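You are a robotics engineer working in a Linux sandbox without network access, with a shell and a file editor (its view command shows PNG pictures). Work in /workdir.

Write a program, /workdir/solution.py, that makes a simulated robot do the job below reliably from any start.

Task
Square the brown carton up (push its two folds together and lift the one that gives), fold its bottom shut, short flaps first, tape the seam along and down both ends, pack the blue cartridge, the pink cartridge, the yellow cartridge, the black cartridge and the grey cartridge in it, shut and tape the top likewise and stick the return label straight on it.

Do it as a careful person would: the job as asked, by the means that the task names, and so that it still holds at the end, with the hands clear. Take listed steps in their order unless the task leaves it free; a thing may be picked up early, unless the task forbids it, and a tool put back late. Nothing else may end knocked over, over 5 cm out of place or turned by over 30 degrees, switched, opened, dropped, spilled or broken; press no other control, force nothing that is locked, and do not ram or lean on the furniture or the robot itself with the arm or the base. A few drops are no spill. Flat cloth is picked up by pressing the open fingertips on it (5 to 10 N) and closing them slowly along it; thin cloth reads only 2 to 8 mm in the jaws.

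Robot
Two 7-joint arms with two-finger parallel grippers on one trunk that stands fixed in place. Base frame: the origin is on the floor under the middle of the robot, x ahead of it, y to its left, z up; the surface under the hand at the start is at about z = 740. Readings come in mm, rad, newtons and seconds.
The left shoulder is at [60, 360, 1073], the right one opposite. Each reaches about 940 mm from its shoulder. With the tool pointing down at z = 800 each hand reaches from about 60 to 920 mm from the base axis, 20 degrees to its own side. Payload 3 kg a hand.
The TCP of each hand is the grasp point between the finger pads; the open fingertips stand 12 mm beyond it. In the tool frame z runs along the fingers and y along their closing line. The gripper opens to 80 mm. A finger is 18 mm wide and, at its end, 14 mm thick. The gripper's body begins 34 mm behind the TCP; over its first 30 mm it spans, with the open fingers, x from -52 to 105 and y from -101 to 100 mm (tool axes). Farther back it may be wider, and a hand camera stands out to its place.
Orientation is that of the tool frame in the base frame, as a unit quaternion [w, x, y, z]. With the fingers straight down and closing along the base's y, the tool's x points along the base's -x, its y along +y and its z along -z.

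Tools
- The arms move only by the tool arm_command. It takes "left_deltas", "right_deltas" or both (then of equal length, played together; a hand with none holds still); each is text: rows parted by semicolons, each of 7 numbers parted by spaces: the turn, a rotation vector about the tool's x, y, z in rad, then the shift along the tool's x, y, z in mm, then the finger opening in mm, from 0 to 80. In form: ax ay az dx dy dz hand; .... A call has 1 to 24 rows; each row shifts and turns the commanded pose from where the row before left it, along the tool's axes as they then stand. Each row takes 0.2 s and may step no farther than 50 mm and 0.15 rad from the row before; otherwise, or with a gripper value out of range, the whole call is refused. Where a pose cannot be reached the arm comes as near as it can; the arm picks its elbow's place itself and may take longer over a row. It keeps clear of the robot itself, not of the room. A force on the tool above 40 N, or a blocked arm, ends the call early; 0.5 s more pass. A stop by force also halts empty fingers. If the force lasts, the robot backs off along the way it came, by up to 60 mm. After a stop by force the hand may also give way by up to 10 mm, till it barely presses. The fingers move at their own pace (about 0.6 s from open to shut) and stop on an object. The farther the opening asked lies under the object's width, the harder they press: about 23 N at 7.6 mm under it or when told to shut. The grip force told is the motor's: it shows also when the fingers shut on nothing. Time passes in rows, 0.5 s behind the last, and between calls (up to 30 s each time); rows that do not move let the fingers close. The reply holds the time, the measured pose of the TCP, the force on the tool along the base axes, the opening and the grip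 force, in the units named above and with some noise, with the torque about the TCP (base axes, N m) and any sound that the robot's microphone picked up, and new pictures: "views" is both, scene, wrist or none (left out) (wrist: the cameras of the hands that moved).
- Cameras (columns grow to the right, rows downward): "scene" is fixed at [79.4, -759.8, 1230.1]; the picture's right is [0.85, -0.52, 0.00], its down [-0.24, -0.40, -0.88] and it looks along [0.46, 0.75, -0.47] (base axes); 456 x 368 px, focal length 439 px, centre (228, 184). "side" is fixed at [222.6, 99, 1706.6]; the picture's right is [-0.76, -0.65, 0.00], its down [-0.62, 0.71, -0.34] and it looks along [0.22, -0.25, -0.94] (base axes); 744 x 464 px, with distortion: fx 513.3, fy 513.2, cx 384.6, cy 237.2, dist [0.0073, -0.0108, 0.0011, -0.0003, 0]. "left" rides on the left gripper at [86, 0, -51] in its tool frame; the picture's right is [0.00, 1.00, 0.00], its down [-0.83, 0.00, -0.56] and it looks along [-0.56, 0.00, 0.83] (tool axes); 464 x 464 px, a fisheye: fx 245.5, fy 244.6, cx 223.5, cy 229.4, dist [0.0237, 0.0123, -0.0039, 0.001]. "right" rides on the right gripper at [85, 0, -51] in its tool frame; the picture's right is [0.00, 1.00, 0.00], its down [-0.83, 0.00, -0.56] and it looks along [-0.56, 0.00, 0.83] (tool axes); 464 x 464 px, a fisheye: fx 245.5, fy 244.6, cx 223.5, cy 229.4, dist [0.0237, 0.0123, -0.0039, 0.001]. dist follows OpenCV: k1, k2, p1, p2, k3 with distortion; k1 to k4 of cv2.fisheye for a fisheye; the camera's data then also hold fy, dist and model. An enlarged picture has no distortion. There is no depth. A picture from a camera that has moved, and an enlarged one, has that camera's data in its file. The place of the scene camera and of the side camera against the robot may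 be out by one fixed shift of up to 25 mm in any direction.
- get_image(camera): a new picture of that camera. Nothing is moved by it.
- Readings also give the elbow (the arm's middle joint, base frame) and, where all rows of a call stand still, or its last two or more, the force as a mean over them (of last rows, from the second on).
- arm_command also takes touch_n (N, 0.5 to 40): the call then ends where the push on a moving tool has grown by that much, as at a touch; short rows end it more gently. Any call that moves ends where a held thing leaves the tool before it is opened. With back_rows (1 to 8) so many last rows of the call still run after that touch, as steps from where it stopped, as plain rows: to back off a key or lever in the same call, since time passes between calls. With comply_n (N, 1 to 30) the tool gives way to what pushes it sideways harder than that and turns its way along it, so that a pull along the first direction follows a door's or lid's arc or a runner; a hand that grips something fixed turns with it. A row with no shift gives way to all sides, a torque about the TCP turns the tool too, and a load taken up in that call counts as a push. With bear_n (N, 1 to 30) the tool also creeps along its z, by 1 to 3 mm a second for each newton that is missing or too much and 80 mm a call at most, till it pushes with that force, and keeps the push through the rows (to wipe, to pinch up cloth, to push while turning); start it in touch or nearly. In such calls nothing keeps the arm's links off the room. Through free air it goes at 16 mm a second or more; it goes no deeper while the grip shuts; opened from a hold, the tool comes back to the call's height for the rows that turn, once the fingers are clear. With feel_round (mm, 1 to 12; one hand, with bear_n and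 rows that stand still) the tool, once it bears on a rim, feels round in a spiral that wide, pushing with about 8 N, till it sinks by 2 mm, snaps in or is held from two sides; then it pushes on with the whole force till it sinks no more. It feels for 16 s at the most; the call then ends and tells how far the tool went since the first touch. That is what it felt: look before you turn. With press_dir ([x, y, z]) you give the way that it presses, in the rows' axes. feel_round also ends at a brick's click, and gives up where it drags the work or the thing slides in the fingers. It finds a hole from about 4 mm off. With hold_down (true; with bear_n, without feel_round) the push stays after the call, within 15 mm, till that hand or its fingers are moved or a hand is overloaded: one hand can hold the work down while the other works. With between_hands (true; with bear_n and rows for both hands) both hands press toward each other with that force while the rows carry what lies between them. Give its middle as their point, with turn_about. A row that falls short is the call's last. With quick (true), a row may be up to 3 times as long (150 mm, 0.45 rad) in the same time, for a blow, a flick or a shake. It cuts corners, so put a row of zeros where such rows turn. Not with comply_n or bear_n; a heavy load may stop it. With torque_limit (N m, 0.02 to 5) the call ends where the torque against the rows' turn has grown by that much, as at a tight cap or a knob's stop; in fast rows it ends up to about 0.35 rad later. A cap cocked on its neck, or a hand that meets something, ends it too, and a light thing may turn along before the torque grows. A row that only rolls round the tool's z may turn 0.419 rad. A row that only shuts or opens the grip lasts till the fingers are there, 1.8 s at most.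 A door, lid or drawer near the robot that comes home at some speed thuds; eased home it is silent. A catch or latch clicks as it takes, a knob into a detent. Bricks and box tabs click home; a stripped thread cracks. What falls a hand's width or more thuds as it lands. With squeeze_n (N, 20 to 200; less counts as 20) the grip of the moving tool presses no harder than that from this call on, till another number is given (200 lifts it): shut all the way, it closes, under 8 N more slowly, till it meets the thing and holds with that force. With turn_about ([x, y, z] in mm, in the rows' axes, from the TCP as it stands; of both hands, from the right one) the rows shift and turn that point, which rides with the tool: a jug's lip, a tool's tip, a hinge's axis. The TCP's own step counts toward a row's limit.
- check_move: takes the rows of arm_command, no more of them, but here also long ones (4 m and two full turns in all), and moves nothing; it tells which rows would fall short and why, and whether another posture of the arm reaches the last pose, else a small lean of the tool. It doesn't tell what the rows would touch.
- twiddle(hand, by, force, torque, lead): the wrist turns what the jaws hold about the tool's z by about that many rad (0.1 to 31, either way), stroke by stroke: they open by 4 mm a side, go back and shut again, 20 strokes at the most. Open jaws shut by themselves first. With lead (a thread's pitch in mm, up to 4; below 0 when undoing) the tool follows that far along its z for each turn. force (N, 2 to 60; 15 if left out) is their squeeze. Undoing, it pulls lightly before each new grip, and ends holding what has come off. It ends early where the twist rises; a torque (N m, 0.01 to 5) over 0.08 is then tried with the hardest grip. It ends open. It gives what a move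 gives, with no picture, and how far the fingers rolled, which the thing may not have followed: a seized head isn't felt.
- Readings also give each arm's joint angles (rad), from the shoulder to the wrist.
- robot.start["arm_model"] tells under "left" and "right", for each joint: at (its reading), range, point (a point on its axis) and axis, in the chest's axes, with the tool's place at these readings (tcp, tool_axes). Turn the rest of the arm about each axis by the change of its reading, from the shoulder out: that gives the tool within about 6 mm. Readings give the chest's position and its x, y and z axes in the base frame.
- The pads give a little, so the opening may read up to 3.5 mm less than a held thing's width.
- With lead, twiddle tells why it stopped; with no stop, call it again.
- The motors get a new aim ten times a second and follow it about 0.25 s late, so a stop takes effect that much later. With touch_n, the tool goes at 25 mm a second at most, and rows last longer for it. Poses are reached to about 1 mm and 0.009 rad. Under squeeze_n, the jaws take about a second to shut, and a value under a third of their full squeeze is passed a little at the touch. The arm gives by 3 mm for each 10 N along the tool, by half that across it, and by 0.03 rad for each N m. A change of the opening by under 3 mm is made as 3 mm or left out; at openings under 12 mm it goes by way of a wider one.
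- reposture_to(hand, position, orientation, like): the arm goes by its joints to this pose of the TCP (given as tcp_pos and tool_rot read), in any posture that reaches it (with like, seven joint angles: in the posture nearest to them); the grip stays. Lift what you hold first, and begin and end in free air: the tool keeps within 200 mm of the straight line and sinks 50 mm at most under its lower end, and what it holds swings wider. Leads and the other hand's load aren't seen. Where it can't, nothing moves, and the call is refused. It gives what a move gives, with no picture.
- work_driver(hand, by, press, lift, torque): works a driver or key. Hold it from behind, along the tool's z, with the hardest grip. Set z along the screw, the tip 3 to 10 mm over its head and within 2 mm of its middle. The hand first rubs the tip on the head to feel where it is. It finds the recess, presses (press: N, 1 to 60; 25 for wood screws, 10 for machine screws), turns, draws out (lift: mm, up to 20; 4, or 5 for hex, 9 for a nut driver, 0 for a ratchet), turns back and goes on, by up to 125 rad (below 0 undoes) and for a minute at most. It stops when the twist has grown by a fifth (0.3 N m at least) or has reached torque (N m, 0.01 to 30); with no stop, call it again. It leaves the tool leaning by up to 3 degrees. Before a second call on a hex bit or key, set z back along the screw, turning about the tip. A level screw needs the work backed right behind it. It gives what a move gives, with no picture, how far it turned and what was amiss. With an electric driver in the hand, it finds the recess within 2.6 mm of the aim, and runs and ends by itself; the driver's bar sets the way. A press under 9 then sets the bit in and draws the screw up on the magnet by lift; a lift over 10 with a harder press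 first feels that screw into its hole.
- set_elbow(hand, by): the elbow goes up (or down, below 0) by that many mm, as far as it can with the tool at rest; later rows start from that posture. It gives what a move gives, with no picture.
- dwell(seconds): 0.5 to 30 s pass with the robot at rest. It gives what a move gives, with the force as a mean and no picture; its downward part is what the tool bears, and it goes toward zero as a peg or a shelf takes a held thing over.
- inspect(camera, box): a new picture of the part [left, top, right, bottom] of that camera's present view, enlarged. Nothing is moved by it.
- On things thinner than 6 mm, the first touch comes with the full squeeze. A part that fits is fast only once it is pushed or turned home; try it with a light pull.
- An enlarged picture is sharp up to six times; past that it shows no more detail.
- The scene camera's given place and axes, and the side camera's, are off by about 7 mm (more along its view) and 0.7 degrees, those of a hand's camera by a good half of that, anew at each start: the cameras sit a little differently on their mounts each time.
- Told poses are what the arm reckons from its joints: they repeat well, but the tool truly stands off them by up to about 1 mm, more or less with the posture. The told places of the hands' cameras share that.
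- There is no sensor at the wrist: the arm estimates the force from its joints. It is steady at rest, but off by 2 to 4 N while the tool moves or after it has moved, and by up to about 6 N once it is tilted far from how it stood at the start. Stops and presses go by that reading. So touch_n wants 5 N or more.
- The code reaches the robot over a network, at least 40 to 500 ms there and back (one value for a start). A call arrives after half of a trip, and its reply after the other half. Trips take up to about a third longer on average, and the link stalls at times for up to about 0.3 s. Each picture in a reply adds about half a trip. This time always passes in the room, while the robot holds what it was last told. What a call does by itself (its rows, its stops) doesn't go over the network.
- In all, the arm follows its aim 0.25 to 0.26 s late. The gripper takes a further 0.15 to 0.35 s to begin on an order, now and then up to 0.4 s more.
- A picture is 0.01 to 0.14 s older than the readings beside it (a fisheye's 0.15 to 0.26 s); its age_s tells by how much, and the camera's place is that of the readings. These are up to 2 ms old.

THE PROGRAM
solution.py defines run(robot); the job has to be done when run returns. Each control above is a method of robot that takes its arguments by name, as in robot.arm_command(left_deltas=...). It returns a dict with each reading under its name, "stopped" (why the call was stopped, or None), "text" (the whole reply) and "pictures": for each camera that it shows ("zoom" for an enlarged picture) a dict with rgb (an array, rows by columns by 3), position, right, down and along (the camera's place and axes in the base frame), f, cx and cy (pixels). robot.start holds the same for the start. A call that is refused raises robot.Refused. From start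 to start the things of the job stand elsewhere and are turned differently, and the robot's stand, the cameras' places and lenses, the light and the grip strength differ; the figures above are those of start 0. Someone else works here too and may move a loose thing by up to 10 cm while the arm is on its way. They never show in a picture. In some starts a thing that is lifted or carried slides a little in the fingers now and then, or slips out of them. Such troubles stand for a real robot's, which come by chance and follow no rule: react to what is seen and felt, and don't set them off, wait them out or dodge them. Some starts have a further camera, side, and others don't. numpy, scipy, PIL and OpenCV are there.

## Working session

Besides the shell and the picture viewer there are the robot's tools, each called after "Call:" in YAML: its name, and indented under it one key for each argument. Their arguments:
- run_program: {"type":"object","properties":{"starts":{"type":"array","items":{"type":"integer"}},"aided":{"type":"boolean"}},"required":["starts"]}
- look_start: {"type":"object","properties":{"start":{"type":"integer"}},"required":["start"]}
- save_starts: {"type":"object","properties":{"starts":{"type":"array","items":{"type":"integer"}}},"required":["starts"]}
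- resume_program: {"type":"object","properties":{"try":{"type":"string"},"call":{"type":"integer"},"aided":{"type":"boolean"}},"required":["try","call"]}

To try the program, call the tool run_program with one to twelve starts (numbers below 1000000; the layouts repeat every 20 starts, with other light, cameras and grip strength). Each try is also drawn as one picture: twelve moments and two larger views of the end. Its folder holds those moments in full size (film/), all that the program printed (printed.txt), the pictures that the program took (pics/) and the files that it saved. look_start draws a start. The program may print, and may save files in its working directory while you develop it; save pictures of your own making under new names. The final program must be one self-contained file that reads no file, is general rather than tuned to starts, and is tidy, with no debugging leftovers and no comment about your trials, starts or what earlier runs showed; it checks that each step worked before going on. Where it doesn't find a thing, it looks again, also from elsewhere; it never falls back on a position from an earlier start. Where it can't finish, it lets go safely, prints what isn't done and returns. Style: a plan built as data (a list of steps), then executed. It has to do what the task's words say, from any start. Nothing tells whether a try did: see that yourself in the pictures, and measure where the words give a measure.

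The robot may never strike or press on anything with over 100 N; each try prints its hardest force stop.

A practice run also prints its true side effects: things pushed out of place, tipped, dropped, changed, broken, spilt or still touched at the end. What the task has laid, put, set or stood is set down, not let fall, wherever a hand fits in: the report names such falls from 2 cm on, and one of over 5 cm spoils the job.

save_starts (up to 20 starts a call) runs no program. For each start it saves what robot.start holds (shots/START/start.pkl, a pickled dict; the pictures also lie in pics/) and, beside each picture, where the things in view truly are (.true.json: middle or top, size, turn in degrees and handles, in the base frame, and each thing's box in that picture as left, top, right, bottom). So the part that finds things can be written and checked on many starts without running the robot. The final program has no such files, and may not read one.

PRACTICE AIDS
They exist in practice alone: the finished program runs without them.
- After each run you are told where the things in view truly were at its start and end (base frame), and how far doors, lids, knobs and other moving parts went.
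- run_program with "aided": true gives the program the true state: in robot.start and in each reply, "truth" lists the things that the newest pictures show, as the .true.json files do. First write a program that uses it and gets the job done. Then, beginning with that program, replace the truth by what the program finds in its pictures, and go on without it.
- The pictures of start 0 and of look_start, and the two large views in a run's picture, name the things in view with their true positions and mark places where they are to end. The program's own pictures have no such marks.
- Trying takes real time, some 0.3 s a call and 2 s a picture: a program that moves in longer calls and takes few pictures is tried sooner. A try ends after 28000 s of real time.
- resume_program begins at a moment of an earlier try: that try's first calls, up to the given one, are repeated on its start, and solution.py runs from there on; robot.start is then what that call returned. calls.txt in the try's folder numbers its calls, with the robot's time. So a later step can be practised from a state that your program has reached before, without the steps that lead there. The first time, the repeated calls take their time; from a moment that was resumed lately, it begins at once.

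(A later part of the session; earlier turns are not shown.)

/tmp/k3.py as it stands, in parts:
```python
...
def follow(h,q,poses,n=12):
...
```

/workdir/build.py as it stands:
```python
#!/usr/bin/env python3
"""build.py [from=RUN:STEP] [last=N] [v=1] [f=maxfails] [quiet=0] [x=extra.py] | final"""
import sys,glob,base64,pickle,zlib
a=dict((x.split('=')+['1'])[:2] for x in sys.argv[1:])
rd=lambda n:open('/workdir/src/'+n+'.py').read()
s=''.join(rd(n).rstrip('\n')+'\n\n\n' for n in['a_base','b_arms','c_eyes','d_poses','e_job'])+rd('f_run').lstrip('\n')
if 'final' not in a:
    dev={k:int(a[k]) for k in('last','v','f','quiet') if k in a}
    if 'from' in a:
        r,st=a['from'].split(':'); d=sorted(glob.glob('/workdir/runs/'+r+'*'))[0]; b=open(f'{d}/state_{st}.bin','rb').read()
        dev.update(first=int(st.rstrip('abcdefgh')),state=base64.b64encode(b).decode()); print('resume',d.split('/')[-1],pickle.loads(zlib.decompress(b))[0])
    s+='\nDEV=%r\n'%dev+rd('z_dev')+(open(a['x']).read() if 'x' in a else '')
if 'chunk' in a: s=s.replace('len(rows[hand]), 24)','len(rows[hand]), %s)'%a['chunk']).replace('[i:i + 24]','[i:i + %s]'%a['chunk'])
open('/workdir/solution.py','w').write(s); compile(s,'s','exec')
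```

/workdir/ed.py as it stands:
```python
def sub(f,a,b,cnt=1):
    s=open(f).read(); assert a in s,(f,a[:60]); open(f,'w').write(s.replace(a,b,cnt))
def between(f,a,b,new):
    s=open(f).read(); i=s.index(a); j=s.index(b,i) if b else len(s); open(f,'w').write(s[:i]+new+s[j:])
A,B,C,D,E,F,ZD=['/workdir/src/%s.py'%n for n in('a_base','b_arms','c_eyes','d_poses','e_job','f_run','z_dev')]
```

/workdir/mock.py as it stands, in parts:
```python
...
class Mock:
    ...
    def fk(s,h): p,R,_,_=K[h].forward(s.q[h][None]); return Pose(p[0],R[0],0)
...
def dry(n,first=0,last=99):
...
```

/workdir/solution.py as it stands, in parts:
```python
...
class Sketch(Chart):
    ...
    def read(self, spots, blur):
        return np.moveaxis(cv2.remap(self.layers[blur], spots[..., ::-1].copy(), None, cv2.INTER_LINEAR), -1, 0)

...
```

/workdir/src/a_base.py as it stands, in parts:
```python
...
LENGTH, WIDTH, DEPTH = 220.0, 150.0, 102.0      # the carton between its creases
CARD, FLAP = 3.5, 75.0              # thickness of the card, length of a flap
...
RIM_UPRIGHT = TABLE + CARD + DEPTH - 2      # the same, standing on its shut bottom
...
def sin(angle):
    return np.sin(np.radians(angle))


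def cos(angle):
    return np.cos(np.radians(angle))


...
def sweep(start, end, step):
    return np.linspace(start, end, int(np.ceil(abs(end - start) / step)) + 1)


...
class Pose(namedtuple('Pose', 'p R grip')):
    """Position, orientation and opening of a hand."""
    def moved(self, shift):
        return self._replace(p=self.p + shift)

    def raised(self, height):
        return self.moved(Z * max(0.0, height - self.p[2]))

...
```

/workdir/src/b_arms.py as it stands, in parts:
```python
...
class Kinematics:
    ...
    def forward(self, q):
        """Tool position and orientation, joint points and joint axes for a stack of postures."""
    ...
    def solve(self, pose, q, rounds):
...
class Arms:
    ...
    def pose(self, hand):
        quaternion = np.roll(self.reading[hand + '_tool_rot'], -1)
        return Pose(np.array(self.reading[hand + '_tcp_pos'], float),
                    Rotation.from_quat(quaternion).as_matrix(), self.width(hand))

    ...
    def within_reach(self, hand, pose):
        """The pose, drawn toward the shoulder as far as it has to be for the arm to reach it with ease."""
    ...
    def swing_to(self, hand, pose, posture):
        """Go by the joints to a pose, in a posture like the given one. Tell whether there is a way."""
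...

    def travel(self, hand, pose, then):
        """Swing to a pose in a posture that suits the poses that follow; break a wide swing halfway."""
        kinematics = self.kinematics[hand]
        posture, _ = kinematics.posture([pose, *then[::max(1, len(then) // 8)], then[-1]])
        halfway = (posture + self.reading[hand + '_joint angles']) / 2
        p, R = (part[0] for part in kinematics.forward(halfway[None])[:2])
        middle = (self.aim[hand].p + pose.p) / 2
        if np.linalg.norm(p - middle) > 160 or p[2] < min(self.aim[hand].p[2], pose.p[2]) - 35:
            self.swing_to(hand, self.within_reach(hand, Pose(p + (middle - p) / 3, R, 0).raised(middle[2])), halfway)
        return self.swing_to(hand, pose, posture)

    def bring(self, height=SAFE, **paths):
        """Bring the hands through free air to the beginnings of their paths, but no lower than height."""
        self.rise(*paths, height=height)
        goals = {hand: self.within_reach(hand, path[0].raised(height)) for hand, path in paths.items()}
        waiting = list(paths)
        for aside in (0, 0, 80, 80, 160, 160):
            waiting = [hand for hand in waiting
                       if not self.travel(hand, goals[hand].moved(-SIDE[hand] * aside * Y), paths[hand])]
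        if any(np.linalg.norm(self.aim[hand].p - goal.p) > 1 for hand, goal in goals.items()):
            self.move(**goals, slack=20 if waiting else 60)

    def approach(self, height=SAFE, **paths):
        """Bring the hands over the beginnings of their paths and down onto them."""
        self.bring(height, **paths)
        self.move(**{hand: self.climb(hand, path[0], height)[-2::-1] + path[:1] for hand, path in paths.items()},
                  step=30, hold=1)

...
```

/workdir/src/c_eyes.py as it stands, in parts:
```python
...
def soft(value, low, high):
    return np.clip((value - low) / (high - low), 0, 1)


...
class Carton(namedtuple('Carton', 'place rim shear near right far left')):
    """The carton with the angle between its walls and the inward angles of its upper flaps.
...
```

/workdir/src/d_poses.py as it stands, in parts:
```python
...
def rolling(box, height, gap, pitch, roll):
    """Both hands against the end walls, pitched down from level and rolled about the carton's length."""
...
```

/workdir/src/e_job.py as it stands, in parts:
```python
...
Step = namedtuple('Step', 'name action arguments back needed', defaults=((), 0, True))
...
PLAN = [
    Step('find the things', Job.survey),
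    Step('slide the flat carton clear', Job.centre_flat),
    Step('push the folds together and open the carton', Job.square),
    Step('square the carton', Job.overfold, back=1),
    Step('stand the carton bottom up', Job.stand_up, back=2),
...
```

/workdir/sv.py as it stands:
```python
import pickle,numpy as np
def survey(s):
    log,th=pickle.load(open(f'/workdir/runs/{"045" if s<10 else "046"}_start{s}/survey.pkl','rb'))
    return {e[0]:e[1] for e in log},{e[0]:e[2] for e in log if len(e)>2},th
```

```bash
cd /workdir; (python3 mock.py > v/mock.txt 2>&1 &) ; sed -n 1,330p src/c_eyes.py
```

```text
# ------------------------------------------------------------------ pictures

OPEN_TIPS = np.array([[3.8, -42.9, 0.0], [3.8, 42.9, 0.0]])    # their middles in the tool frame


class View:
    """A picture of a hand's fisheye camera, with the camera's mounting error and colour cast taken out."""

    def __init__(self, picture, opening=80, mount=np.zeros(6), white=np.ones(3)):
        self.picture, self.opening = picture, opening
        self.rgb = picture['rgb'].astype(np.float32) / np.float32(white)
        self.focal = np.array([picture['f'], picture.get('fy', picture['f'])])
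        self.centre = np.array([picture['cx'], picture['cy']])
        self.told = np.column_stack([picture['right'], picture['down'], picture['along']])
        self.remount(mount)

    def remount(self, mount):
        self.p = self.picture['position'] + self.told @ mount[:3]
        self.R = self.told @ Rotation.from_rotvec(np.radians(mount[3:])).as_matrix()

    def bent(self, angle):
        return angle * np.polyval([*self.picture['dist'][::-1], 1], angle ** 2)

    def pixels(self, points):
        local = (points - self.p) @ self.R
        radius = np.linalg.norm(local[..., :2], axis=-1, keepdims=True) + 1e-9
        return self.centre + self.focal * local[..., :2] / radius * self.bent(np.arctan2(radius, local[..., 2:]))

    def directions(self, pixels):
        """Lines of sight in the camera's own axes."""
        offset = (pixels - self.centre) / self.focal
        radius = np.linalg.norm(offset, axis=1, keepdims=True) + 1e-9
        angles = np.linspace(0, 1.5, 300)
        angle = np.interp(radius, self.bent(angles), angles)
        return np.c_[offset / radius * np.sin(angle), np.cos(angle)]

    def clear(self, pixels):
        """Which pixels show the room, not the rim of the lens or the fingers."""
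        across, down = np.moveaxis((pixels - self.centre) / self.focal, -1, 0)
        inside = (pixels > 1).all(-1) & (pixels < np.array(self.rgb.shape[1::-1]) - 2).all(-1)
        between = (np.abs(across) < self.opening / 200 - 0.14) & (down < 0.55)
        return inside & (np.hypot(across, down) < 1.04) & (between | (down < 0.25))

    def sample(self, points):
        pixels = self.pixels(points).astype(np.float32)
        return cv2.remap(self.rgb, pixels, None, cv2.INTER_LINEAR), self.clear(pixels)

    def features(self):
        grey = cv2.resize(cv2.cvtColor(self.picture['rgb'], cv2.COLOR_RGB2GRAY), None, fx=2, fy=2,
                          interpolation=cv2.INTER_CUBIC)
        points, descriptors = cv2.SIFT_create(1500, contrastThreshold=0.02).detectAndCompute(grey, None)
        pixels = np.array([point.pt for point in points]) / 2 - 0.375
        keep = self.clear(pixels)
        return self.directions(pixels[keep]), descriptors[keep]


def soft(value, low, high):
    return np.clip((value - low) / (high - low), 0, 1)


def fingertips(views):
    """Lines of sight to the two open fingertips, which are black in all views of their hand."""
    light = np.max([view.rgb.mean(-1) / np.percentile(view.rgb.mean(-1), 90) for view in views], 0)
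    pixels = np.indices(light.shape)[::-1].reshape(2, -1).T
    across, down = ((pixels - views[0].centre) / views[0].focal).T
    weights = [soft(light.ravel(), 0.55, 0.4) * (np.hypot(across - side, down - 0.39) < 0.2) for side in (-0.44, 0.44)]
    return views[0].directions(np.array([weight @ pixels / weight.sum() for weight in weights]))


def find_mounts(views, poses):
    """How each hand's camera really sits: lines of sight to the same spot have to meet.

    The views of each hand end with one that was taken in the given pose of that hand.
    """
    features = [(view, *view.features()) for hand in HANDS for view in views[hand]]
    pairs = []
    for (first, rays, looks), (second, other_rays, other_looks) in itertools.combinations(features, 2):
        matches = cv2.BFMatcher().knnMatch(looks, other_looks, k=2)
        a, b = np.array([(m.queryIdx, m.trainIdx) for m, n in matches if m.distance < 0.75 * n.distance]
                        + [(0, 0)]).T
        pairs.append((first, second, rays[a], other_rays[b]))
    tips = {hand: fingertips(views[hand]) for hand in HANDS}

    def misses(mounts):
        for hand, mount in zip(HANDS, mounts.reshape(2, 6)):
            for view in views[hand]:
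                view.remount(mount)
        errors = []
        for first, second, a, b in pairs:
            base, a, b = unit(second.p - first.p), a @ first.R.T, b @ second.R.T
            errors.append(np.cross(a, b) @ base / np.sqrt(2.01 - (a @ base) ** 2 - (b @ base) ** 2))
        return np.degrees(np.concatenate(errors))

    def errors(mounts):
        spots = misses(mounts)[good] / noise
        own = [np.cross(views[hand][-1].R @ ray, poses[hand].point(tip) - views[hand][-1].p) / 0.18
               for hand in HANDS for ray, tip in zip(tips[hand], OPEN_TIPS)]
        return np.r_[spots / np.sqrt(1 + np.abs(spots)), np.ravel(own), mounts / spread]

    spread, mounts = np.tile([3, 3, 5, 0.35, 0.35, 0.35], 2), np.zeros(12)
    for noise in (0.5, 0.2, 0.1, 0.08):
        good = np.abs(misses(mounts)) < 4 * noise
        mounts = least_squares(errors, mounts, x_scale=spread).x
    return dict(zip(HANDS, mounts.reshape(2, 6)))


def shares(rgb):
    return np.moveaxis(rgb / (rgb.sum(-1, keepdims=True) + 0.02), -1, 0)


def hue(rgb):
    """Runs from 0 for red to 1 for yellow."""
    r, g, b = shares(rgb)
    return (g - b) / np.maximum(r - b, 0.01)


def brown(rgb):
    r, _, b = shares(rgb)
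    return soft(r - b, 0.04, 0.19) * soft(np.abs(hue(rgb) - 0.56), 0.25, 0.15)


def green(rgb):
    r, g, b = shares(rgb)
    return soft(g - r, 0.02, 0.11) * soft(g - b, -0.01, 0.01)


def navy(rgb):
    r, _, b = shares(rgb)
    return soft(b - r, 0.02, 0.06) * soft(rgb.mean(-1), 0.55, 0.35)


def neutral(rgb):
    return soft(np.ptp(rgb, axis=-1) / (rgb.sum(-1) + 0.15), 0.12, 0.07)


def blue(rgb):
    r, _, b = shares(rgb)
    return soft(b - r, 0.15, 0.3)


def pink(rgb):
    r, g, b = shares(rgb)
    return soft(r - g, 0.1, 0.25) * soft(b - g, 0, 0.05)


def yellow(rgb):
    _, g, b = shares(rgb)
    return soft(g - b, 0.15, 0.25) * soft(hue(rgb), 0.62, 0.72)


def black(rgb):
    return neutral(rgb) * soft(rgb.mean(-1), 0.45, 0.25)


def grey(rgb):
    return neutral(rgb) * soft(rgb.mean(-1), 0.15, 0.35) * soft(rgb.mean(-1), 0.95, 0.8)


def drab(rgb):
    """Much less brown than most of the picture, as black and grey look within the carton."""
    r, _, b = shares(rgb)
    return soft((r - b) / np.median(r - b), 0.7, 0.55) * (1 - blue(rgb) - pink(rgb))


INKS = {'blue': blue, 'pink': pink, 'yellow': yellow, 'black': black, 'grey': grey}


def white_of(view):
    """The colour of the bare table below a camera."""
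    rgb, clear = view.sample(grid(Place(view.p[0] + 40, view.p[1], 0), TABLE, 180, 4))
    rgb, light = rgb[clear], rgb[clear].sum(1)
    return np.median(rgb[(light > np.percentile(light, 60)) & (np.ptp(rgb, axis=1) < 0.12 * light)], 0)


def grid(place, z, half, mm):
    """Points of a level square about a place; rows run along its u and columns along its w."""
    steps = np.arange(-int(half / mm), int(half / mm) + 1) * mm
    return place.at(z=z) + steps[:, None, None] * place.u + steps[None, :, None] * place.w


class Chart:
    """Where a view shows one colour, cast onto a level plane."""

    def __init__(self, view, colour, place, z, half, mm):
        points = grid(place._replace(yaw=0), z, half, mm)
        self.rgb, clear = view.sample(points)
        self.view, self.p, self.R, self.corner, self.mm = view, view.p, view.R, points[0, 0], mm
        self.clear = clear.astype(np.float32)
        self.mask = colour(self.rgb) * self.clear

    def draw(self, solids):
        """The outline that convex solids would have in this chart."""
        canvas = np.zeros(np.multiply(self.mask.shape, 3), np.uint8)
        for corners in solids:
            rays = (corners - self.view.p) @ self.view.R @ self.R.T
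            hits = self.p + rays * (self.corner[2] - self.p[2]) / np.minimum(rays[:, 2:], -1)
            outline = np.int32(((hits - self.corner)[:, 1::-1] / self.mm * 3 + 1) * 16)
            cv2.fillConvexPoly(canvas, cv2.convexHull(outline), 255, shift=4)
        return cv2.resize(canvas, self.mask.shape, interpolation=cv2.INTER_AREA) * self.clear / 255

    def misfit(self, solids, blur):
        stride = max(1, int(blur / self.mm))
        errors = cv2.GaussianBlur(self.draw(solids) - self.mask, None, blur / self.mm)
        return errors[::stride, ::stride].ravel() * stride * self.mm

    def agreement(self, solids):
        """The part of the outline that has the colour inside it and not outside it."""
        drawn, ring = self.draw(solids), np.ones((2 * int(7 / self.mm) + 1,) * 2, np.uint8)
        inner, outer = drawn - cv2.erode(drawn, ring), (cv2.dilate(drawn, ring) - drawn) * self.clear
        return (inner * self.mask).sum() / (inner.sum() + 1) - (outer * self.mask).sum() / (outer.sum() + 1)


class CardChart(Chart):
    """A chart of brown card, however pale the light makes it, that leaves out the gun with its brown tape."""

    def __init__(self, view, place, z, mm, gun):
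        super().__init__(view, brown, place, z, 340, mm)
        if gun:
            self.clear *= 1 - self.draw([standing(gun.shifted(150), 180, 160, TABLE, TABLE + 56).corners()])
        near = cv2.dilate(self.mask, np.ones((2 * int(5 / mm) + 1,) * 2, np.uint8))
        self.mask *= self.clear / np.maximum(near, 0.55)


def search(charts, shape, centre, yaws):
    """The place near the charts' centre at which a shape covers their colour best."""
    best = -np.inf, centre
    for yaw in yaws:
        score = 0
        for chart in charts:
            drawn = chart.draw(shape(centre._replace(yaw=yaw)))
            pattern = 2 * drawn - cv2.dilate(drawn, np.ones((2 * int(15 / chart.mm) + 1,) * 2, np.uint8))
            score = score + cv2.filter2D(chart.mask - 0.4 * chart.clear, -1, pattern, borderType=cv2.BORDER_CONSTANT)
        spot = np.unravel_index(score.argmax(), score.shape)
        if score[spot] > best[0]:
            best = score[spot], Place(*(chart.corner[:2] + np.multiply(spot, chart.mm)), yaw)
    return best[1]


def fit(charts, shape, guess, spread, blurs=(12, 6, 3, 1.5)):
    """Adjust the numbers that describe a shape till its outlines match the charts."""
    guess, spread = np.array(guess, float), np.array(spread, float)

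    def errors(values, blur):
        solids = shape(values)
        return np.concatenate([chart.misfit(solids, blur) for chart in charts] + [(values - guess) / spread])

    values = guess
    for blur in blurs:
        for _ in range(4):
            steps = np.diag(np.minimum(spread / 3, max(1, blur / 3)))
            slopes = np.array([(errors(values + step, blur) - errors(values - step, blur)) / (2 * step.max())
                               for step in steps])
            change = -np.linalg.solve(slopes @ slopes.T, slopes @ errors(values, blur))
            values = values + change / max(1, np.abs(change).max() / (3 * blur))
            if np.abs(change).max() < blur / 8:
                break
    return values


def rectangle(view, centre, reach, size, z, mm, yaws):
    """The level rectangle of a size that has the clearest edge on every side, as (contrast, place)."""
    length, width = np.int32(np.round(np.divide(size, 2 * mm)))
    step, found = max(1, round(2 / mm)), []
    for yaw in yaws:
        points = grid(centre._replace(yaw=yaw), z, reach + size[0] / 2 + 5, mm)
        rgb, clear = view.sample(points)
        image, cues = np.log(rgb + 0.05), []
        for axis, half, other in ((0, length, width), (1, width, length)):
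            jump = (np.roll(image, step, axis) - np.roll(image, -step, axis)) * clear[..., None]
            along = 2 * int(other * 0.85) + 1
            edge = np.linalg.norm(cv2.blur(jump, (along, step | 1) if axis == 0 else (step | 1, along)), axis=-1)
            cues += [np.roll(edge, half, axis), np.roll(edge, -half, axis)]
        score = len(cues) / sum(1 / (cue + 0.01) for cue in cues)
        score *= np.linalg.norm(points - centre.at(z=z), axis=-1) <= reach
        found.append((score.max(), Place(*points.reshape(-1, 3)[score.argmax(), :2], yaw)))
    return max(found)


def table_edge(view, near):
    """The place on the table's front edge that is level with a place on it."""
    best = None
    for yaw in range(-12, 13):
        points = grid(Place(near.x - 200, near.y, yaw), TABLE, 400, 3)
        rgb, clear = view.sample(points)
        light = np.log(rgb.sum(-1) + 0.05)
        rise = np.percentile((np.roll(light, -2, 0) - np.roll(light, 2, 0)) * clear, 40, axis=1)
        middle = points[:, len(points) // 2]
        rise *= (middle[:, 0] > 150) & (middle[:, 0] < near.x - 80)
        edges = np.flatnonzero((rise > 0.1) & (rise >= np.roll(rise, 1)) & (rise >= np.roll(rise, -1)))
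        for row in edges[-1:]:
            option = round(middle[row, 0] / 30) + rise[row], Place(*middle[row, :2], yaw)
            best = max(best or option, option)
    require(best, "the table's edge is not to be seen")
    return best[1]


# ------------------------------------------------------------------ shapes of the things

def solid(origin, *edges):
    """The corners of a block that three edges span."""
    return origin + np.array(list(itertools.product((0, 1), repeat=3))) @ np.array(edges)


class Carton(namedtuple('Carton', 'place rim shear near right far left')):
    """The carton with the angle between its walls and the inward angles of its upper flaps.

    It stands with the creases of those flaps at the height rim, or, with no rim, lies with its front wall at place.
    """

    @property
    def middle(self):
        return self.place if self.rim else self.place.shifted(WIDTH / 2 * cos(self.shear))

    def centred(self, middle):
        return self._replace(place=middle if self.rim else middle.shifted(-WIDTH / 2 * cos(self.shear)))

    def with_flaps(self, short=None, long=None):
        ends = {} if short is None else {'left': short, 'right': short}
        sides = {} if long is None else {'near': long, 'far': long}
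        return self._replace(**ends, **sides)

    def numbers(self):
        return [*self.place, *self[2:7 if self.rim else 3]]

    def with_numbers(self, numbers):
        return Carton(Place(*numbers[:3]), self.rim, *numbers[3:], *self[len(numbers) - 1:])

    def shape(self):
        u = self.place.u
        across, up = (self.place.w, Z) if self.rim else (Z, self.place.w)
```

```bash
cd /workdir; sed -n '331,$p' src/c_eyes.py
```

```text
        slant = WIDTH * (u * cos(self.shear) + across * sin(self.shear))
        corner = self.place.at(z=self.rim - DEPTH / 2) - slant / 2 if self.rim else self.place.at(z=TABLE + CARD)
        corner = corner - u * LENGTH / 2
        solids = [solid(np.r_[corner[:2], TABLE], u * LENGTH, slant, Z)] if self.rim else []     # the shade within
        lower = 90 if self.rim == RIM_UPRIGHT else 0
        for edge, upper, drop in zip((u * LENGTH, slant, -u * LENGTH, -slant), self[3:], (0, SHORT_DROP) * 2):
            along = unit(edge)
            inward = across * (along @ u) - u * (along @ across)
            solids.append(solid(corner - up * (DEPTH / 2 - drop), edge, -inward * CARD, up * (DEPTH - 2 * drop)))
            for end, angle in ((up, upper), (-up, lower)):
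                solids.append(solid(corner + end * (DEPTH / 2 - drop) + along * 4, edge - along * 8,
                                    FLAP * (end * cos(angle) + inward * sin(angle)),
                                    CARD * (end * sin(angle) - inward * cos(angle))))
            corner = corner + edge
        return solids


def gun_shape(gun):
    hub = [gun.at(122 + 36.3 * cos(angle), 26.5 + 36.3 * sin(angle), TABLE + 54) for angle in range(0, 360, 15)]
    return [standing(gun.shifted(-1.3, -0.4), 128, 21, TABLE + 18, TABLE + 43).corners(), np.array(hub)]


def overturned_gun_shape(gun):
    hub = [gun.at(122 + 36.3 * cos(angle), -27 - 36.3 * sin(angle), TABLE + 54) for angle in range(25, 160, 10)]
    return [standing(gun.shifted(-8), 108, 21, TABLE + 10, TABLE + 36).corners(), np.array(hub)]


def feeder_block(feeder):
    return standing(feeder, 120, 118, TABLE, LABEL_HEIGHT - 3)


def cartridge_shape(place):
    return [standing(place, *CARTRIDGE[:2], TABLE, TABLE + CARTRIDGE[2]).corners()]


def cartridge_marks():
    """Points on a cartridge's edges as (point, direction, normal, normal), and on its paint as (point, normal)."""
    edges, paint = [], []
    for (along, out, aside), s, t in itertools.product(itertools.permutations((X, Y, Z)), (-1, 1), (-1, 1)):
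        for share in (-0.36, -0.12, 0.12, 0.36):
            spot, normal = along * share + (out * s + aside * t) / 2, out * s
            if out.argmax() < aside.argmax():
                edges.append((spot * CARTRIDGE, along * CARTRIDGE, normal, aside * t))
            if out is Y:
                edges.append((STICKER[0] + spot * STICKER[1], along * STICKER[1] * 0.6, normal, normal))
            if normal[2] > 0 and abs(share) < 0.2:
                edges.append((CHIP[0] + spot * CHIP[1], along * 40, normal, normal))
            if abs(share) < 0.2:
                paint.append(((spot + along * share) * CARTRIDGE - 3 * aside * t, normal * (along @ CARTRIDGE)))
    return (np.float32(marks).transpose(1, 0, 2) for marks in (edges, paint))


EDGES, PAINT = cartridge_marks()
RESTING = np.eye(3), turn(X, 90), turn(Y, 90)
FLIPS = np.array([np.eye(3)] * 9 + [turn(axis, 180) for axis in (X, Y, Z)])
POLISHING = (3.5, 42, 24, 6), (2, 20, 30, 8), (1, 8, 40, 10), (0.6, 5, 60, 8)    # blur, poses kept, tries, rounds


class Sketch(Chart):
    """A chart that also holds the edges, as complex numbers that turn twice as fast as the edges do."""

    def __init__(self, view, colour, place, half):
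        super().__init__(view, colour, place, TABLE + 30, half, 1)
        light = cv2.GaussianBlur(np.log(self.rgb + 0.15), None, 0.8)
        edges = -((np.gradient(light, axis=0) + 1j * np.gradient(light, axis=1)) ** 2).mean(-1)
        contrast = np.sqrt(np.abs(edges)) + 1e-6
        edges *= self.clear / contrast / (contrast + 0.03)
        layers = np.float32(np.dstack([edges.real, edges.imag, self.mask, self.clear]))
        self.layers = {blur: cv2.GaussianBlur(layers, None, blur) for blur, *_ in POLISHING}

    def cast(self, points):
        rays = points - np.float32(self.p)
        origin = np.float32(self.p - self.corner)
        return origin[:2] - rays[..., :2] * (origin[2] / rays[..., 2:])

    def read(self, spots, blur):
        return np.moveaxis(cv2.remap(self.layers[blur], spots[..., ::-1].copy(), None, cv2.INTER_LINEAR), -1, 0)

    def support(self, p, R, blur):
        """For a stack of cartridge poses: the edges found, the edges in sight, the paint found, the paint in sight."""
        p, back, eye = p[:, None], R.transpose(0, 2, 1), (np.float32(self.p) - p[:, None]) @ R
        points = p + EDGES[0] @ back
        spots = self.cast(points)
        along = (self.cast(points + 0.01 * EDGES[1] @ back) - spots).view(np.complex64)[..., 0]
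        length = np.abs(along) * (np.maximum(*(((eye - EDGES[0]) * normal).sum(-1) for normal in EDGES[2:])) > 10)
        real, imaginary, _, clear = self.read(spots, blur)
        edge = ((real + 1j * imaginary) * (np.conj(along) / (np.abs(along) + 1e-9)) ** 2).real
        area = np.maximum(((eye - PAINT[0]) * PAINT[1]).sum(-1), 0) / 6000
        paint = self.read(self.cast(p + PAINT[0] @ back), blur)[2:]
        return np.array([edge * length, clear * length]).sum(-1), (paint * area).sum(-1)


# ------------------------------------------------------------------ finding the things

def match_carton(views, guesses, spot, gun):
    """How well the best of the guessed states of the carton can be made to fit the views, and that fit."""
    results = []
    for guess in guesses:
        level = guess.rim - 30 if guess.rim else TABLE + 8 + WIDTH / 2 * sin(guess.shear)
        coarse, fine = ([CardChart(view, spot, level, mm, gun) for view in views] for mm in (5, 2))
        carton = guess.centred(search(coarse, lambda middle: guess.centred(middle).shape(),
                                      spot, guess.place.yaw + np.arange(-48, 49, 8)))
        spread = [50, 50, 20] + [6] * (len(carton.numbers()) - 3)
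        for charts, blurs in ((coarse, (15, 7)), (fine, (3, 1.5))):
            carton = carton.with_numbers(fit(charts, lambda numbers: guess.with_numbers(numbers).shape(),
                                             carton.numbers(), spread, blurs))
        results.append((np.mean([chart.agreement(carton.shape()) for chart in fine]), carton))
    return max(results, key=lambda result: result[0])


def rough_place(views, colour, shape, centre, z, reach, yaws):
    return search([Chart(view, colour, centre, z, reach, 4) for view in views], shape, centre, yaws)


def match_gun(views, spot, shape):
    gun = rough_place(views, green, shape, spot, TABLE + 44, 320, range(-180, 180, 8))
    chart = Chart(views[-1], green, gun.shifted(50), TABLE + 44, 170, 1)
    gun = Place(*fit([chart], lambda numbers: shape(Place(*numbers)), gun, [50, 50, 20]))
    return gun if min(chart.agreement([part]) for part in shape(gun)) > 0.55 else None


def gun_droop(view, hand):
    """How far the gun has turned between the fingers: its butt then nears the camera and looks wider."""
    width = 0.1
    for side in (-1, 1):
        points = np.array([[hand.point((x, side * y, -13)) for y in np.arange(0.1, 30, 0.2)] for x in (66, 70, 74)])
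        rgb = view.sample(points)[0]
        r, g, _ = shares(rgb)
        tint, dark = soft(g - r, 0.04, 0.12), soft(rgb[..., 0], 0.06, 0.03)     # its middle is dark where it is too near
        paint = np.minimum.accumulate(np.maximum(tint, dark), 1) * tint * soft(rgb[..., 1] - rgb[..., 0], 0.015, 0.04)
        width += np.median(np.maximum.accumulate(paint[:, ::-1], 1).sum(1)) * 0.2
    return np.degrees(np.arctan(0.46 * (1 - HANDLE / width)))


def match_cartridge(views, colour, spot, reach, others):
    """The cartridge of a colour that stands, lies or leans near a spot, outside the other things, or None."""
    sketches = [Sketch(view, INKS[colour], spot, reach + 130) for view in views]

    def rate(p, R, blur):
        shape, p, R = p.shape[:-1], np.float32(p.reshape(-1, 3)), np.float32(R.reshape(-1, 3, 3))
        edge, paint = sum(np.array(sketch.support(p, R, blur)) for sketch in sketches)
        tilt = np.degrees(np.arccos(np.minimum(1, np.abs(R[:, 2]).max(1))))
        afloat = np.abs(p[:, 2] - np.abs(R[:, 2]) @ CARTRIDGE / 2 - TABLE - 3)
        score = edge[0] / (edge[1] + 5) * (0.3 + paint[0] / (paint[1] + 2))
        score *= 1 - 0.06 * soft(tilt, 0, 8) - 0.02 * np.sqrt(np.maximum(0, afloat - 2))
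        for other in others:
            score *= soft(other.distances(p), 1, 8)
        return score.reshape(shape)

    starts = []
    for rest in RESTING:
        points = grid(spot, TABLE + 5 + np.abs(rest[2]) @ CARTRIDGE / 2, reach, 6)
        turns = [turn(Z, yaw) @ rest for yaw in range(0, 180, 12)]
        scores = np.array([rate(points, np.tile(R, (points.size // 3, 1, 1)), POLISHING[0][0]) for R in turns])
        best = np.float32(scores.max(0))
        peaks = sorted(zip(*np.nonzero(best == cv2.dilate(best, np.ones((3, 3))))), key=lambda peak: -best[peak])
        starts += [(points[peak], turns[scores.argmax(0)[peak]]) for peak in peaks[:14]]
    p, R = (np.array(part) for part in zip(*starts))
    random = np.random.default_rng(0)
    for blur, kept, tries, rounds in POLISHING:
        best = np.argsort(-rate(p, R, blur))[:kept]
        p, R = p[best], R[best]
        for _ in range(rounds):
            shifts, swings = random.normal(size=(2, tries, len(p), 3)) * random.random((tries, len(p), 1)) * blur
            turns = Rotation.from_rotvec(swings.reshape(-1, 3) / 20).as_matrix().reshape(tries, -1, 3, 3)
            p, R = np.r_[[p], p + 1.2 * shifts], np.r_[[R], turns @ R @ random.choice(FLIPS, (tries, len(R)))]
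            scores = rate(p, R, blur)
            best = scores.argmax(0), np.arange(scores.shape[1])
            p, R, score = p[best], R[best], scores[best]
    return Block(p[score.argmax()], R[score.argmax()], CARTRIDGE) if score.max() > 0.45 else None


def match_label(views, spot, z=LABEL_HEIGHT):
    for reach, mm, swings in ((120, 2, np.arange(-45, 46, 3)), (6, 0.5, np.arange(-3, 3.1, 0.5))):
        contrast, spot = max(rectangle(view, spot, reach, LABEL, z, mm, spot.yaw + swings) for view in views)
    return spot if contrast > 0.6 else None


def contents(views, box, colour):
    """How much of a colour the views show in the open carton, in square cm."""
    points = grid(box, TABLE + 35, 90, 2)[:, 12:-12]
    ink = drab if colour in ('black', 'grey') else INKS[colour]
    return np.mean([cv2.erode(ink(view.sample(points)[0]), np.ones((3, 3))).sum() * 0.04 for view in views])


def tape_contrasts(views, box, rim):
    """How well the tape stands out from the card beside it, stretch by stretch of the seam and the end walls."""
    stretches = {'the seam at %d mm' % u: (box.at(u, 0, rim + CARD / 2), box.u, views.values())
                 for u in range(-99, 100, 18)}
    for hand, side in SIDE.items():
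        for depth in (14, 32):
            spot = box.at(side * (LENGTH / 2 + CARD), 0, rim + CARD - depth)
            stretches['the %s end %d mm down' % (hand, depth)] = spot, Z, [views[hand]]
    across = np.arange(-50, 51, 2)
    strip, card = (np.abs(across) > 5) & (np.abs(across) < 19), np.abs(across) > 31
    contrasts = {}
    for name, (spot, along, seeing) in stretches.items():
        points = spot + np.linspace(-2, 2, 5)[:, None, None] * along + across[None, :, None] * box.w
        lights = [np.log(view.sample(points)[0].mean(0) + 0.05) for view in seeing]
        contrasts[name] = max(np.linalg.norm(np.median(light[strip], 0) - np.median(light[card], 0))
                              for light in lights)
    return contrasts


# ------------------------------------------------------------------ looking

def looking(place, back, height, dip=10):
    """An open hand whose camera looks along a place's yaw from behind and above it, and dip degrees over it."""
    tilt = np.degrees(np.arctan2(back, height)) + dip - CAMERA_TILT
    return pose_with(CAMERA, place.at(-back, 0, TABLE + height), leaning(-place.u, tilt, -place.u), 80)


def from_above(hand, spot):
    """Three looks straight down from round a spot, with the hand just higher than the open carton."""
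    spot = spot._replace(yaw=-SIDE[hand] * np.interp(spot.x, [400, 800], [45, 125]))
    return [looking(spot.shifted(u, w), 0, 292, 0) for u, w in ((-10, -80), (90, 0), (-10, 80))]


def surroundings(place, step):
    """Where to look for a thing that is no longer at its place."""
    return [place] + [Place(place.x + x * step, place.y + y * step, place.yaw)
                      for x, y in ((0, -1), (0, 1), (1, 0), (-1, 0))]


class Eyes:
    """Finds the things with the hands' cameras."""

    def __init__(self, robot, arms):
        self.robot, self.arms = robot, arms
        self.mounts = {hand: np.zeros(6) for hand in HANDS}
        self.whites = {hand: np.ones(3) for hand in HANDS}
        self.views = {}

    def view(self, hand):
        picture = self.robot.get_image(camera=hand)['pictures'][hand]
        return View(picture, self.arms.width(hand), self.mounts[hand], self.whites[hand])

    def look(self, **poses):
        self.arms.bring(**{hand: [pose] for hand, pose in poses.items()})
        self.arms.move(**{hand: self.arms.within_reach(hand, pose) for hand, pose in poses.items()}, slack=60)
        return {hand: self.view(hand) for hand in poses}

    def survey(self):
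        """Look over the table from four sides, and learn from that how the cameras sit and see."""
        self.mounts = {hand: np.zeros(6) for hand in HANDS}
        self.whites = {hand: np.ones(3) for hand in HANDS}
        rounds = [self.look(left=looking(Place(600, 100, yaw), back, height, 0),
                            right=looking(Place(600, -300, yaw), back, height, 0))
                  for yaw, back, height in ((50, 280, 450), (0, 280, 500), (-50, 280, 450), (0, 20, 480))]
        views = {hand: [pair[hand] for pair in rounds] for hand in HANDS}
        self.mounts = find_mounts(views, {hand: self.arms.pose(hand) for hand in HANDS})
        self.whites = {hand: white_of(views[hand][-1]) for hand in HANDS}
        return {hand: [View(view.picture, 80, self.mounts[hand], self.whites[hand]) for view in views[hand]]
                for hand in HANDS}

    def from_side(self, hand, spot):
        """A look across a spot from the hand's own side, as steep as the arm can reach."""
        for more in range(0, 300, 30):
            pose = looking(spot._replace(yaw=90 * SIDE[hand] - 15), 230 + more, 510 - more / 3)
            if self.arms.within_reach(hand, pose) is pose:
                break
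        return pose

    def carton(self, guesses, gun):
        """The carton, seen from its left and its right, in the one of the guessed states that fits best."""
        spots = surroundings(guesses[0].middle, 120)
        for _ in range(6):
            spot = spots.pop(0)
            self.views = self.look(**{hand: self.from_side(hand, spot) for hand in HANDS})
            agreement, carton = match_carton(self.views.values(), guesses, spot, gun)
            if agreement > 0.45 and carton.middle.distance(spot) < 45:
                return carton
            if agreement > 0.3 and carton.middle.distance(spot) >= 45:
                spots.insert(0, carton.middle)
            if not spots:
                break
        raise Trouble('the carton is not to be seen as it should be')

    def scan(self, hand, poses):
        poses = [self.arms.within_reach(hand, pose) for pose in poses]
        self.arms.bring(**{hand: poses})
        views = []
        for pose in poses:
            self.arms.move(**{hand: pose}, slack=60)
            views.append(self.view(hand))
        return views

    def find(self, name, hand, guess, poses_for, match, near=15):
        """Hover over a thing till it is seen where it was expected; look round for it if it is gone."""
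        spots = surroundings(guess, 110)
        for _ in range(8):
            require(spots, 'the %s is not to be seen' % name)
            spot = spots.pop(0)
            place = match(self.scan(hand, poses_for(spot)), spot)
            if place and place.near(spot, near, 10):
                return place
            if place:
                spots.insert(0, place)
        raise Trouble('the %s does not stay in its place' % name)
```

```bash
cd /workdir; awk 'length>120{print FILENAME":"FNR": "length": "$0}' src/[a-f]_*.py; ./build.py final; python3 -m pyflakes solution.py 2>&1 | head; python3 - <<'E'
import ast,re
s=open('/workdir/solution.py').read(); t=ast.parse(s)
names=set()
for n in ast.walk(t):
    if isinstance(n,(ast.FunctionDef,ast.ClassDef)): names.add(n.name)
    if isinstance(n,ast.Name) and isinstance(n.ctx,ast.Store): names.add(n.id)
    if isinstance(n,ast.arg): names.add(n.arg)
    if isinstance(n,ast.Attribute) and isinstance(n.ctx,ast.Store): names.add(n.attr)
print([n for n in names if len(re.findall(r'\b%s\b'%n,s))<2])
for f in ast.walk(t):
    if isinstance(f,ast.FunctionDef):
        st={n.id for n in ast.walk(f) if isinstance(n,ast.Name) and isinstance(n.ctx,ast.Store)}|{a.arg for a in f.args.args}
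        ld={n.id for n in ast.walk(f) if isinstance(n,ast.Name) and isinstance(n.ctx,ast.Load)}
        u=st-ld-{'_','self'}
        if u: print(f.name,u)
E
sleep 150; cat v/mock.txt | cut -c1-260
```

```text
src/c_eyes.py:459: 121:         tint, dark = soft(g - r, 0.04, 0.12), soft(rgb[..., 0], 0.06, 0.03)     # its middle is dark where it is too near
src/e_job.py:155: 122:         arms.approach(left=[start['left'].moved(Z * 40), rising[-1]['left']], right=[start['right'].moved(Z * 50), *over])
src/e_job.py:219: 121:         """Which way the wrist has to lie from the gun that hangs head down at a point, for its butt to clear the arm."""
src/e_job.py:357: 122:         shutting = [(-104, 12 + FLAP * cos(angle), 5, WIDTH / 2 + 4 - FLAP * sin(angle)) for angle in sweep(start, 82, 8)]
src/e_job.py:417: 122:             way += [rolling(goal, np.interp(pitch, [-25, 0], [down + 25, high]), -3, pitch, roll) for pitch in (-12, -25)]
python3.13: No module named pyflakes
[]
0 edge 246 spot 435 -227 gap 477 t1234  
    
1 edge 249 spot 435 -325 gap 513 t1269  
    2 gunr=7 | 25 limitr+4@588=5
2 edge 296 spot 435 -282 gap 462 t1243  
    25 limitr+4@588=4
3 edge 445 spot 580 -256 gap 506 t1268  
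    17 nor_sink=2 limitr+7@525=5 limitr+7@530=2 leafr=17
4 edge 348 spot 483 -229 gap 516 t1196 FAIL 25:press_label the left hand fell short of its pose 
    25 nol_sink=12 limitl-7@582=2 shortl@582=-26
5 edge 297 spot 435 -365 gap 504 t1258  
    13 cartonr@530=14
6 edge 348 spot 483 -291 gap 456 t1261  
    
7 edge 346 spot 481 -293 gap 444 t1259  
    11 gunr=5 | 17 leafr=24
8 edge 250 spot 435 -304 gap 482 t1271  
    1 box-edge=-17 | 2 gunr=7 | 19 leafr=24 | 24 limitl+4@561=6 | 25 limitr+4@584=6 limitr+4@588=4
9 edge 297 spot 435 -266 gap 476 t1198 FAIL 25:press_label the left hand fell short of its pose 
    17 leafl=16 | 25 nol_sink=12 limitl-7@582=2 shortl@582=-26
10 edge 252 spot 435 -284 gap 474 t1238  
    25 limitr+4@588=4
11 edge 299 spot 435 -321 gap 482 t1267  
    1 box-tray=4 box-edge=-6 | 25 limitr+4@588=5
12 edge 245 spot 435 -291 gap 499 t1269  
    2 gunr=7 | 13 cartonr@530=14 | 17 leafr=16 | 25 limitr+4@584=6 limitr+4@588=4
13 edge 247 spot 435 -171 gap 502 t1234  
    2 gunr=7
14 edge 349 spot 484 -262 gap 477 t1267  
    
15 edge 245 spot 435 -313 gap 503 t1267  
    2 gunr=7 | 25 limitr+4@584=6 limitr+4@588=4
16 edge 442 spot 577 -274 gap 484 t1268  
    
17 edge 349 spot 484 -266 gap 477 t1263  
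    
18 edge 297 spot 435 -258 gap 437 t1200 FAIL 25:press_label the left hand fell short of its pose 
    1 box-gun=7 | 2 gunr=4 | 25 nol_sink=12 limitl-7@582=2 shortl@582=-26
19 edge 250 spot 435 -228 gap 475 t1239  
    
```

```bash
cd /workdir; cat > lr4.py <<'E'
import mock
from mock import *
old=Mock.reposture_to
def rp(s,hand,position,orientation,like):
    if s.step[:2] in('24','25') and hand=='left': print(s.step,s.q[hand],s.fk(hand).p.round(),'->',np.round(position),np.array(like))
    return old(s,hand,position,orientation,like)
Mock.reposture_to=rp
P=mock.PLAN; mock.PLAN[:]=[P[0],P[24],P[25]]
def tk(j): j.carton=Carton(j.spot,RIM_UPRIGHT,90,90,90,90,90)
mock.PLAN[:]=[P[0],Step('x',tk)]+[Step('x',lambda j:0)]*22+P[1:3]
dry(4)
E
python3 lr4.py | head -12
```

```text
24:lay_label [0.36 0.61 0.   1.   0.21 2.04 0.4 ] [ 617.  104. 1131.] -> [ 521.  -90. 1199.] [ 0.77  0.28  0.    1.37  0.    1.49 -1.06]
24:lay_label [ 0.77  0.28  0.    1.37  0.    1.49 -1.06] [ 521.  -90. 1199.] -> [ 498.  238. 1070.] [ 0.27 -0.28 -0.    2.38 -0.    1.03  0.17]
24:lay_label [ 0.27 -0.19 -0.    2.48 -0.    0.84  0.17] [ 498.  238. 1000.] -> [ 471.  242. 1000.] [ 0.7  -0.43 -0.56  2.82 -0.99  0.28 -0.64]
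24:lay_label [ 0.3  -0.23 -0.1   2.73 -0.51  0.14 -1.  ] [ 520.  237. 1000.] -> [ 522.   38. 1000.] [ 0.18  0.12  0.4   2.36  0.07  0.3  -2.06]
24:lay_label [ 0.18  0.01  0.43  2.38  0.13  0.39 -2.07] [ 522.   38. 1000.] -> [ 448. -190. 1000.] [ 0.05  0.48  0.91  2.    0.65  0.47 -3.13]
25:press_label [-0.8   0.46  1.53  2.18  0.43  0.66 -3.07] [ 485.  -55. 1070.] -> [ 513.  178. 1080.] [-0.45  0.03  0.77  2.31  0.22  0.88 -1.58]
25:press_label [-0.8   0.46  1.53  2.18  0.43  0.66 -3.07] [ 485.  -55. 1070.] -> [ 480.  400. 1090.] [-0.1  -0.4   0.    2.44  0.    1.1  -0.09]
25:press_label [-0.8   0.46  1.53  2.18  0.43  0.66 -3.07] [ 485.  -55. 1070.] -> [ 513.  178. 1080.] [-0.45  0.03  0.77  2.31  0.22  0.88 -1.58]
25:press_label [-0.8   0.46  1.53  2.18  0.43  0.66 -3.07] [ 485.  -55. 1070.] -> [ 480.  400. 1090.] [-0.1  -0.4   0.    2.44  0.    1.1  -0.09]
25:press_label [-0.8   0.46  1.53  2.18  0.43  0.66 -3.07] [ 485.  -55. 1070.] -> [ 527.  218. 1080.] [-0.53  0.05  0.75  2.29  0.21  0.88 -1.67]
25:press_label [-0.8   0.46  1.53  2.18  0.43  0.66 -3.07] [ 485.  -55. 1070.] -> [ 480.  480. 1090.] [-0.26 -0.35 -0.02  2.39 -0.01  1.1  -0.27]
25:press_label [-0.8   0.46  1.53  2.18  0.43  0.66 -3.07] [ 485.  -55. 1070.] -> [ 527.  218. 1080.] [-0.53  0.05  0.75  2.29  0.21  0.88 -1.67]
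```

```bash
cd /workdir; python3 - <<'E'
from ed import *
between(B,'    def travel(self','    def bring(','''    def swing_level(self, hand, pose, posture, cuts=2):
        """Swing to a pose; where the hand would stray or sink on the way, make two swings of it."""
        kinematics, start = self.kinematics[hand], self.aim[hand].p
        halfway = (posture + self.reading[hand + '_joint angles'])[None] / 2
        p, R = (part[0] for part in kinematics.forward(halfway)[:2])
        middle = (start + pose.p) / 2
        if not cuts or np.linalg.norm(p - middle) < 160 and p[2] > min(start[2], pose.p[2]) - 35:
            return self.swing_to(hand, pose, posture)
        stop = self.within_reach(hand, Pose(p + (middle - p) / 3, R, 0).raised(middle[2]))
        self.swing_level(hand, stop, kinematics.solve(stop, halfway, 4)[0][0], cuts - 1)
        return self.swing_level(hand, pose, posture, cuts - 1)

    def travel(self, hand, pose, then):
        """Swing to a pose in a posture that suits the poses that follow."""
        posture, _ = self.kinematics[hand].posture([pose, *then[::max(1, len(then) // 8)], then[-1]])
        return self.swing_level(hand, pose, posture)

''')
sub(C,'''        tint, dark = soft(g - r, 0.04, 0.12), soft(rgb[..., 0], 0.06, 0.03)     # its middle is dark where it is too near''','''        tint, dark = soft(g - r, 0.04, 0.12), soft(rgb[..., 0], 0.06, 0.03)     # its middle is dark when very near''')
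sub(E,'''        arms.approach(left=[start['left'].moved(Z * 40), rising[-1]['left']], right=[start['right'].moved(Z * 50), *over])''','''        arms.approach(left=[start['left'].moved(Z * 40), rising[-1]['left']],
                      right=[start['right'].moved(Z * 50), *over])''')
sub(E,'''"""Which way the wrist has to lie from the gun that hangs head down at a point, for its butt to clear the arm."""''','''"""How the gun has to face when it hangs head down at a point, for its butt to clear the arm."""''')
sub(E,'''        shutting = [(-104, 12 + FLAP * cos(angle), 5, WIDTH / 2 + 4 - FLAP * sin(angle)) for angle in sweep(start, 82, 8)]''','''        shutting = [(-104, 12 + FLAP * cos(angle), 5, WIDTH / 2 + 4 - FLAP * sin(angle))
                    for angle in sweep(start, 82, 8)]''')
sub(E,'''            way += [rolling(goal, np.interp(pitch, [-25, 0], [down + 25, high]), -3, pitch, roll) for pitch in (-12, -25)]''','''            way += [rolling(goal, np.interp(pitch, [-25, 0], [down + 25, high]), -3, pitch, roll)
                    for pitch in (-12, -25)]''')
E
python3 lr4.py | tail -8;  python3 mock.py > v/mock.txt 2>&1; cut -c1-260 v/mock.txt
```

```text
24:lay_label [ 0.27 -0.19 -0.    2.48 -0.    0.84  0.17] [ 498.  238. 1000.] -> [ 471.  242. 1000.] [ 0.7  -0.43 -0.56  2.82 -0.99  0.28 -0.64]
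24:lay_label [ 0.3  -0.23 -0.1   2.73 -0.51  0.14 -1.  ] [ 520.  237. 1000.] -> [ 522.   38. 1000.] [ 0.18  0.01  0.43  2.38  0.13  0.39 -2.07]
24:lay_label [ 0.18  0.01  0.43  2.38  0.13  0.39 -2.07] [ 522.   38. 1000.] -> [ 448. -190. 1000.] [ 0.05  0.48  0.91  2.    0.65  0.47 -3.13]
25:press_label [-0.8   0.46  1.53  2.18  0.43  0.66 -3.07] [ 485.  -55. 1070.] -> [ 505.   59. 1075.] [-0.75 -0.08  1.2   2.12  0.56  1.13 -2.43]
25:press_label [-0.75 -0.08  1.2   2.12  0.56  1.13 -2.43] [ 505.   59. 1075.] -> [ 513.  178. 1080.] [-0.5  -0.22  0.78  2.21  0.36  1.18 -1.65]
25:press_label [-0.5  -0.22  0.78  2.21  0.36  1.18 -1.65] [ 513.  178. 1080.] -> [ 480.  400. 1090.] [-0.1  -0.4   0.    2.44  0.    1.1  -0.09]
4 edge 348 spot 483 -229 gap 516 t143  
    
0 edge 246 spot 435 -227 gap 477 t1234  
    
1 edge 249 spot 435 -325 gap 513 t1269  
    2 gunr=7 | 25 limitr+4@591=5
2 edge 296 spot 435 -282 gap 462 t1246  
    25 limitr+4@591=4
3 edge 445 spot 580 -256 gap 506 t1268  
    17 nor_sink=2 limitr+7@528=5 limitr+7@533=2 leafr=17
4 edge 348 spot 483 -229 gap 516 t1243  
    
5 edge 297 spot 435 -365 gap 504 t1258  
    13 cartonr@533=14
6 edge 348 spot 483 -291 gap 456 t1261  
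    
7 edge 346 spot 481 -293 gap 444 t1259  
    11 gunr=5 | 17 leafr=24
8 edge 250 spot 435 -304 gap 482 t1271  
    1 box-edge=-17 | 2 gunr=7 | 19 leafr=24 | 24 limitl+4@564=6 | 25 limitr+4@587=6 limitr+4@591=4
9 edge 297 spot 435 -266 gap 476 t1245  
    17 leafl=16 | 25 limitr+4@591=5
10 edge 252 spot 435 -284 gap 474 t1238  
    25 limitr+4@591=4
11 edge 299 spot 435 -321 gap 482 t1267  
    1 box-tray=4 box-edge=-6 | 25 limitr+4@591=5
12 edge 245 spot 435 -291 gap 499 t1272  
    2 gunr=7 | 13 cartonr@533=14 | 17 leafr=16 | 25 limitr+4@587=6 limitr+4@591=4
13 edge 247 spot 435 -171 gap 502 t1234  
    2 gunr=7
14 edge 349 spot 484 -262 gap 477 t1270  
    
15 edge 245 spot 435 -313 gap 503 t1267  
    2 gunr=7 | 25 limitr+4@587=6 limitr+4@591=4
16 edge 442 spot 577 -274 gap 484 t1268  
    
17 edge 349 spot 484 -266 gap 477 t1266  
    
18 edge 297 spot 435 -258 gap 437 t1247  
    1 box-gun=7 | 2 gunr=4 | 25 limitr+4@591=5
19 edge 250 spot 435 -228 gap 475 t1239  
    
```

```bash
cd /workdir; cp -r src old/src_ctx14a; ./build.py v=2 f=6
```

```text
(no output)
```

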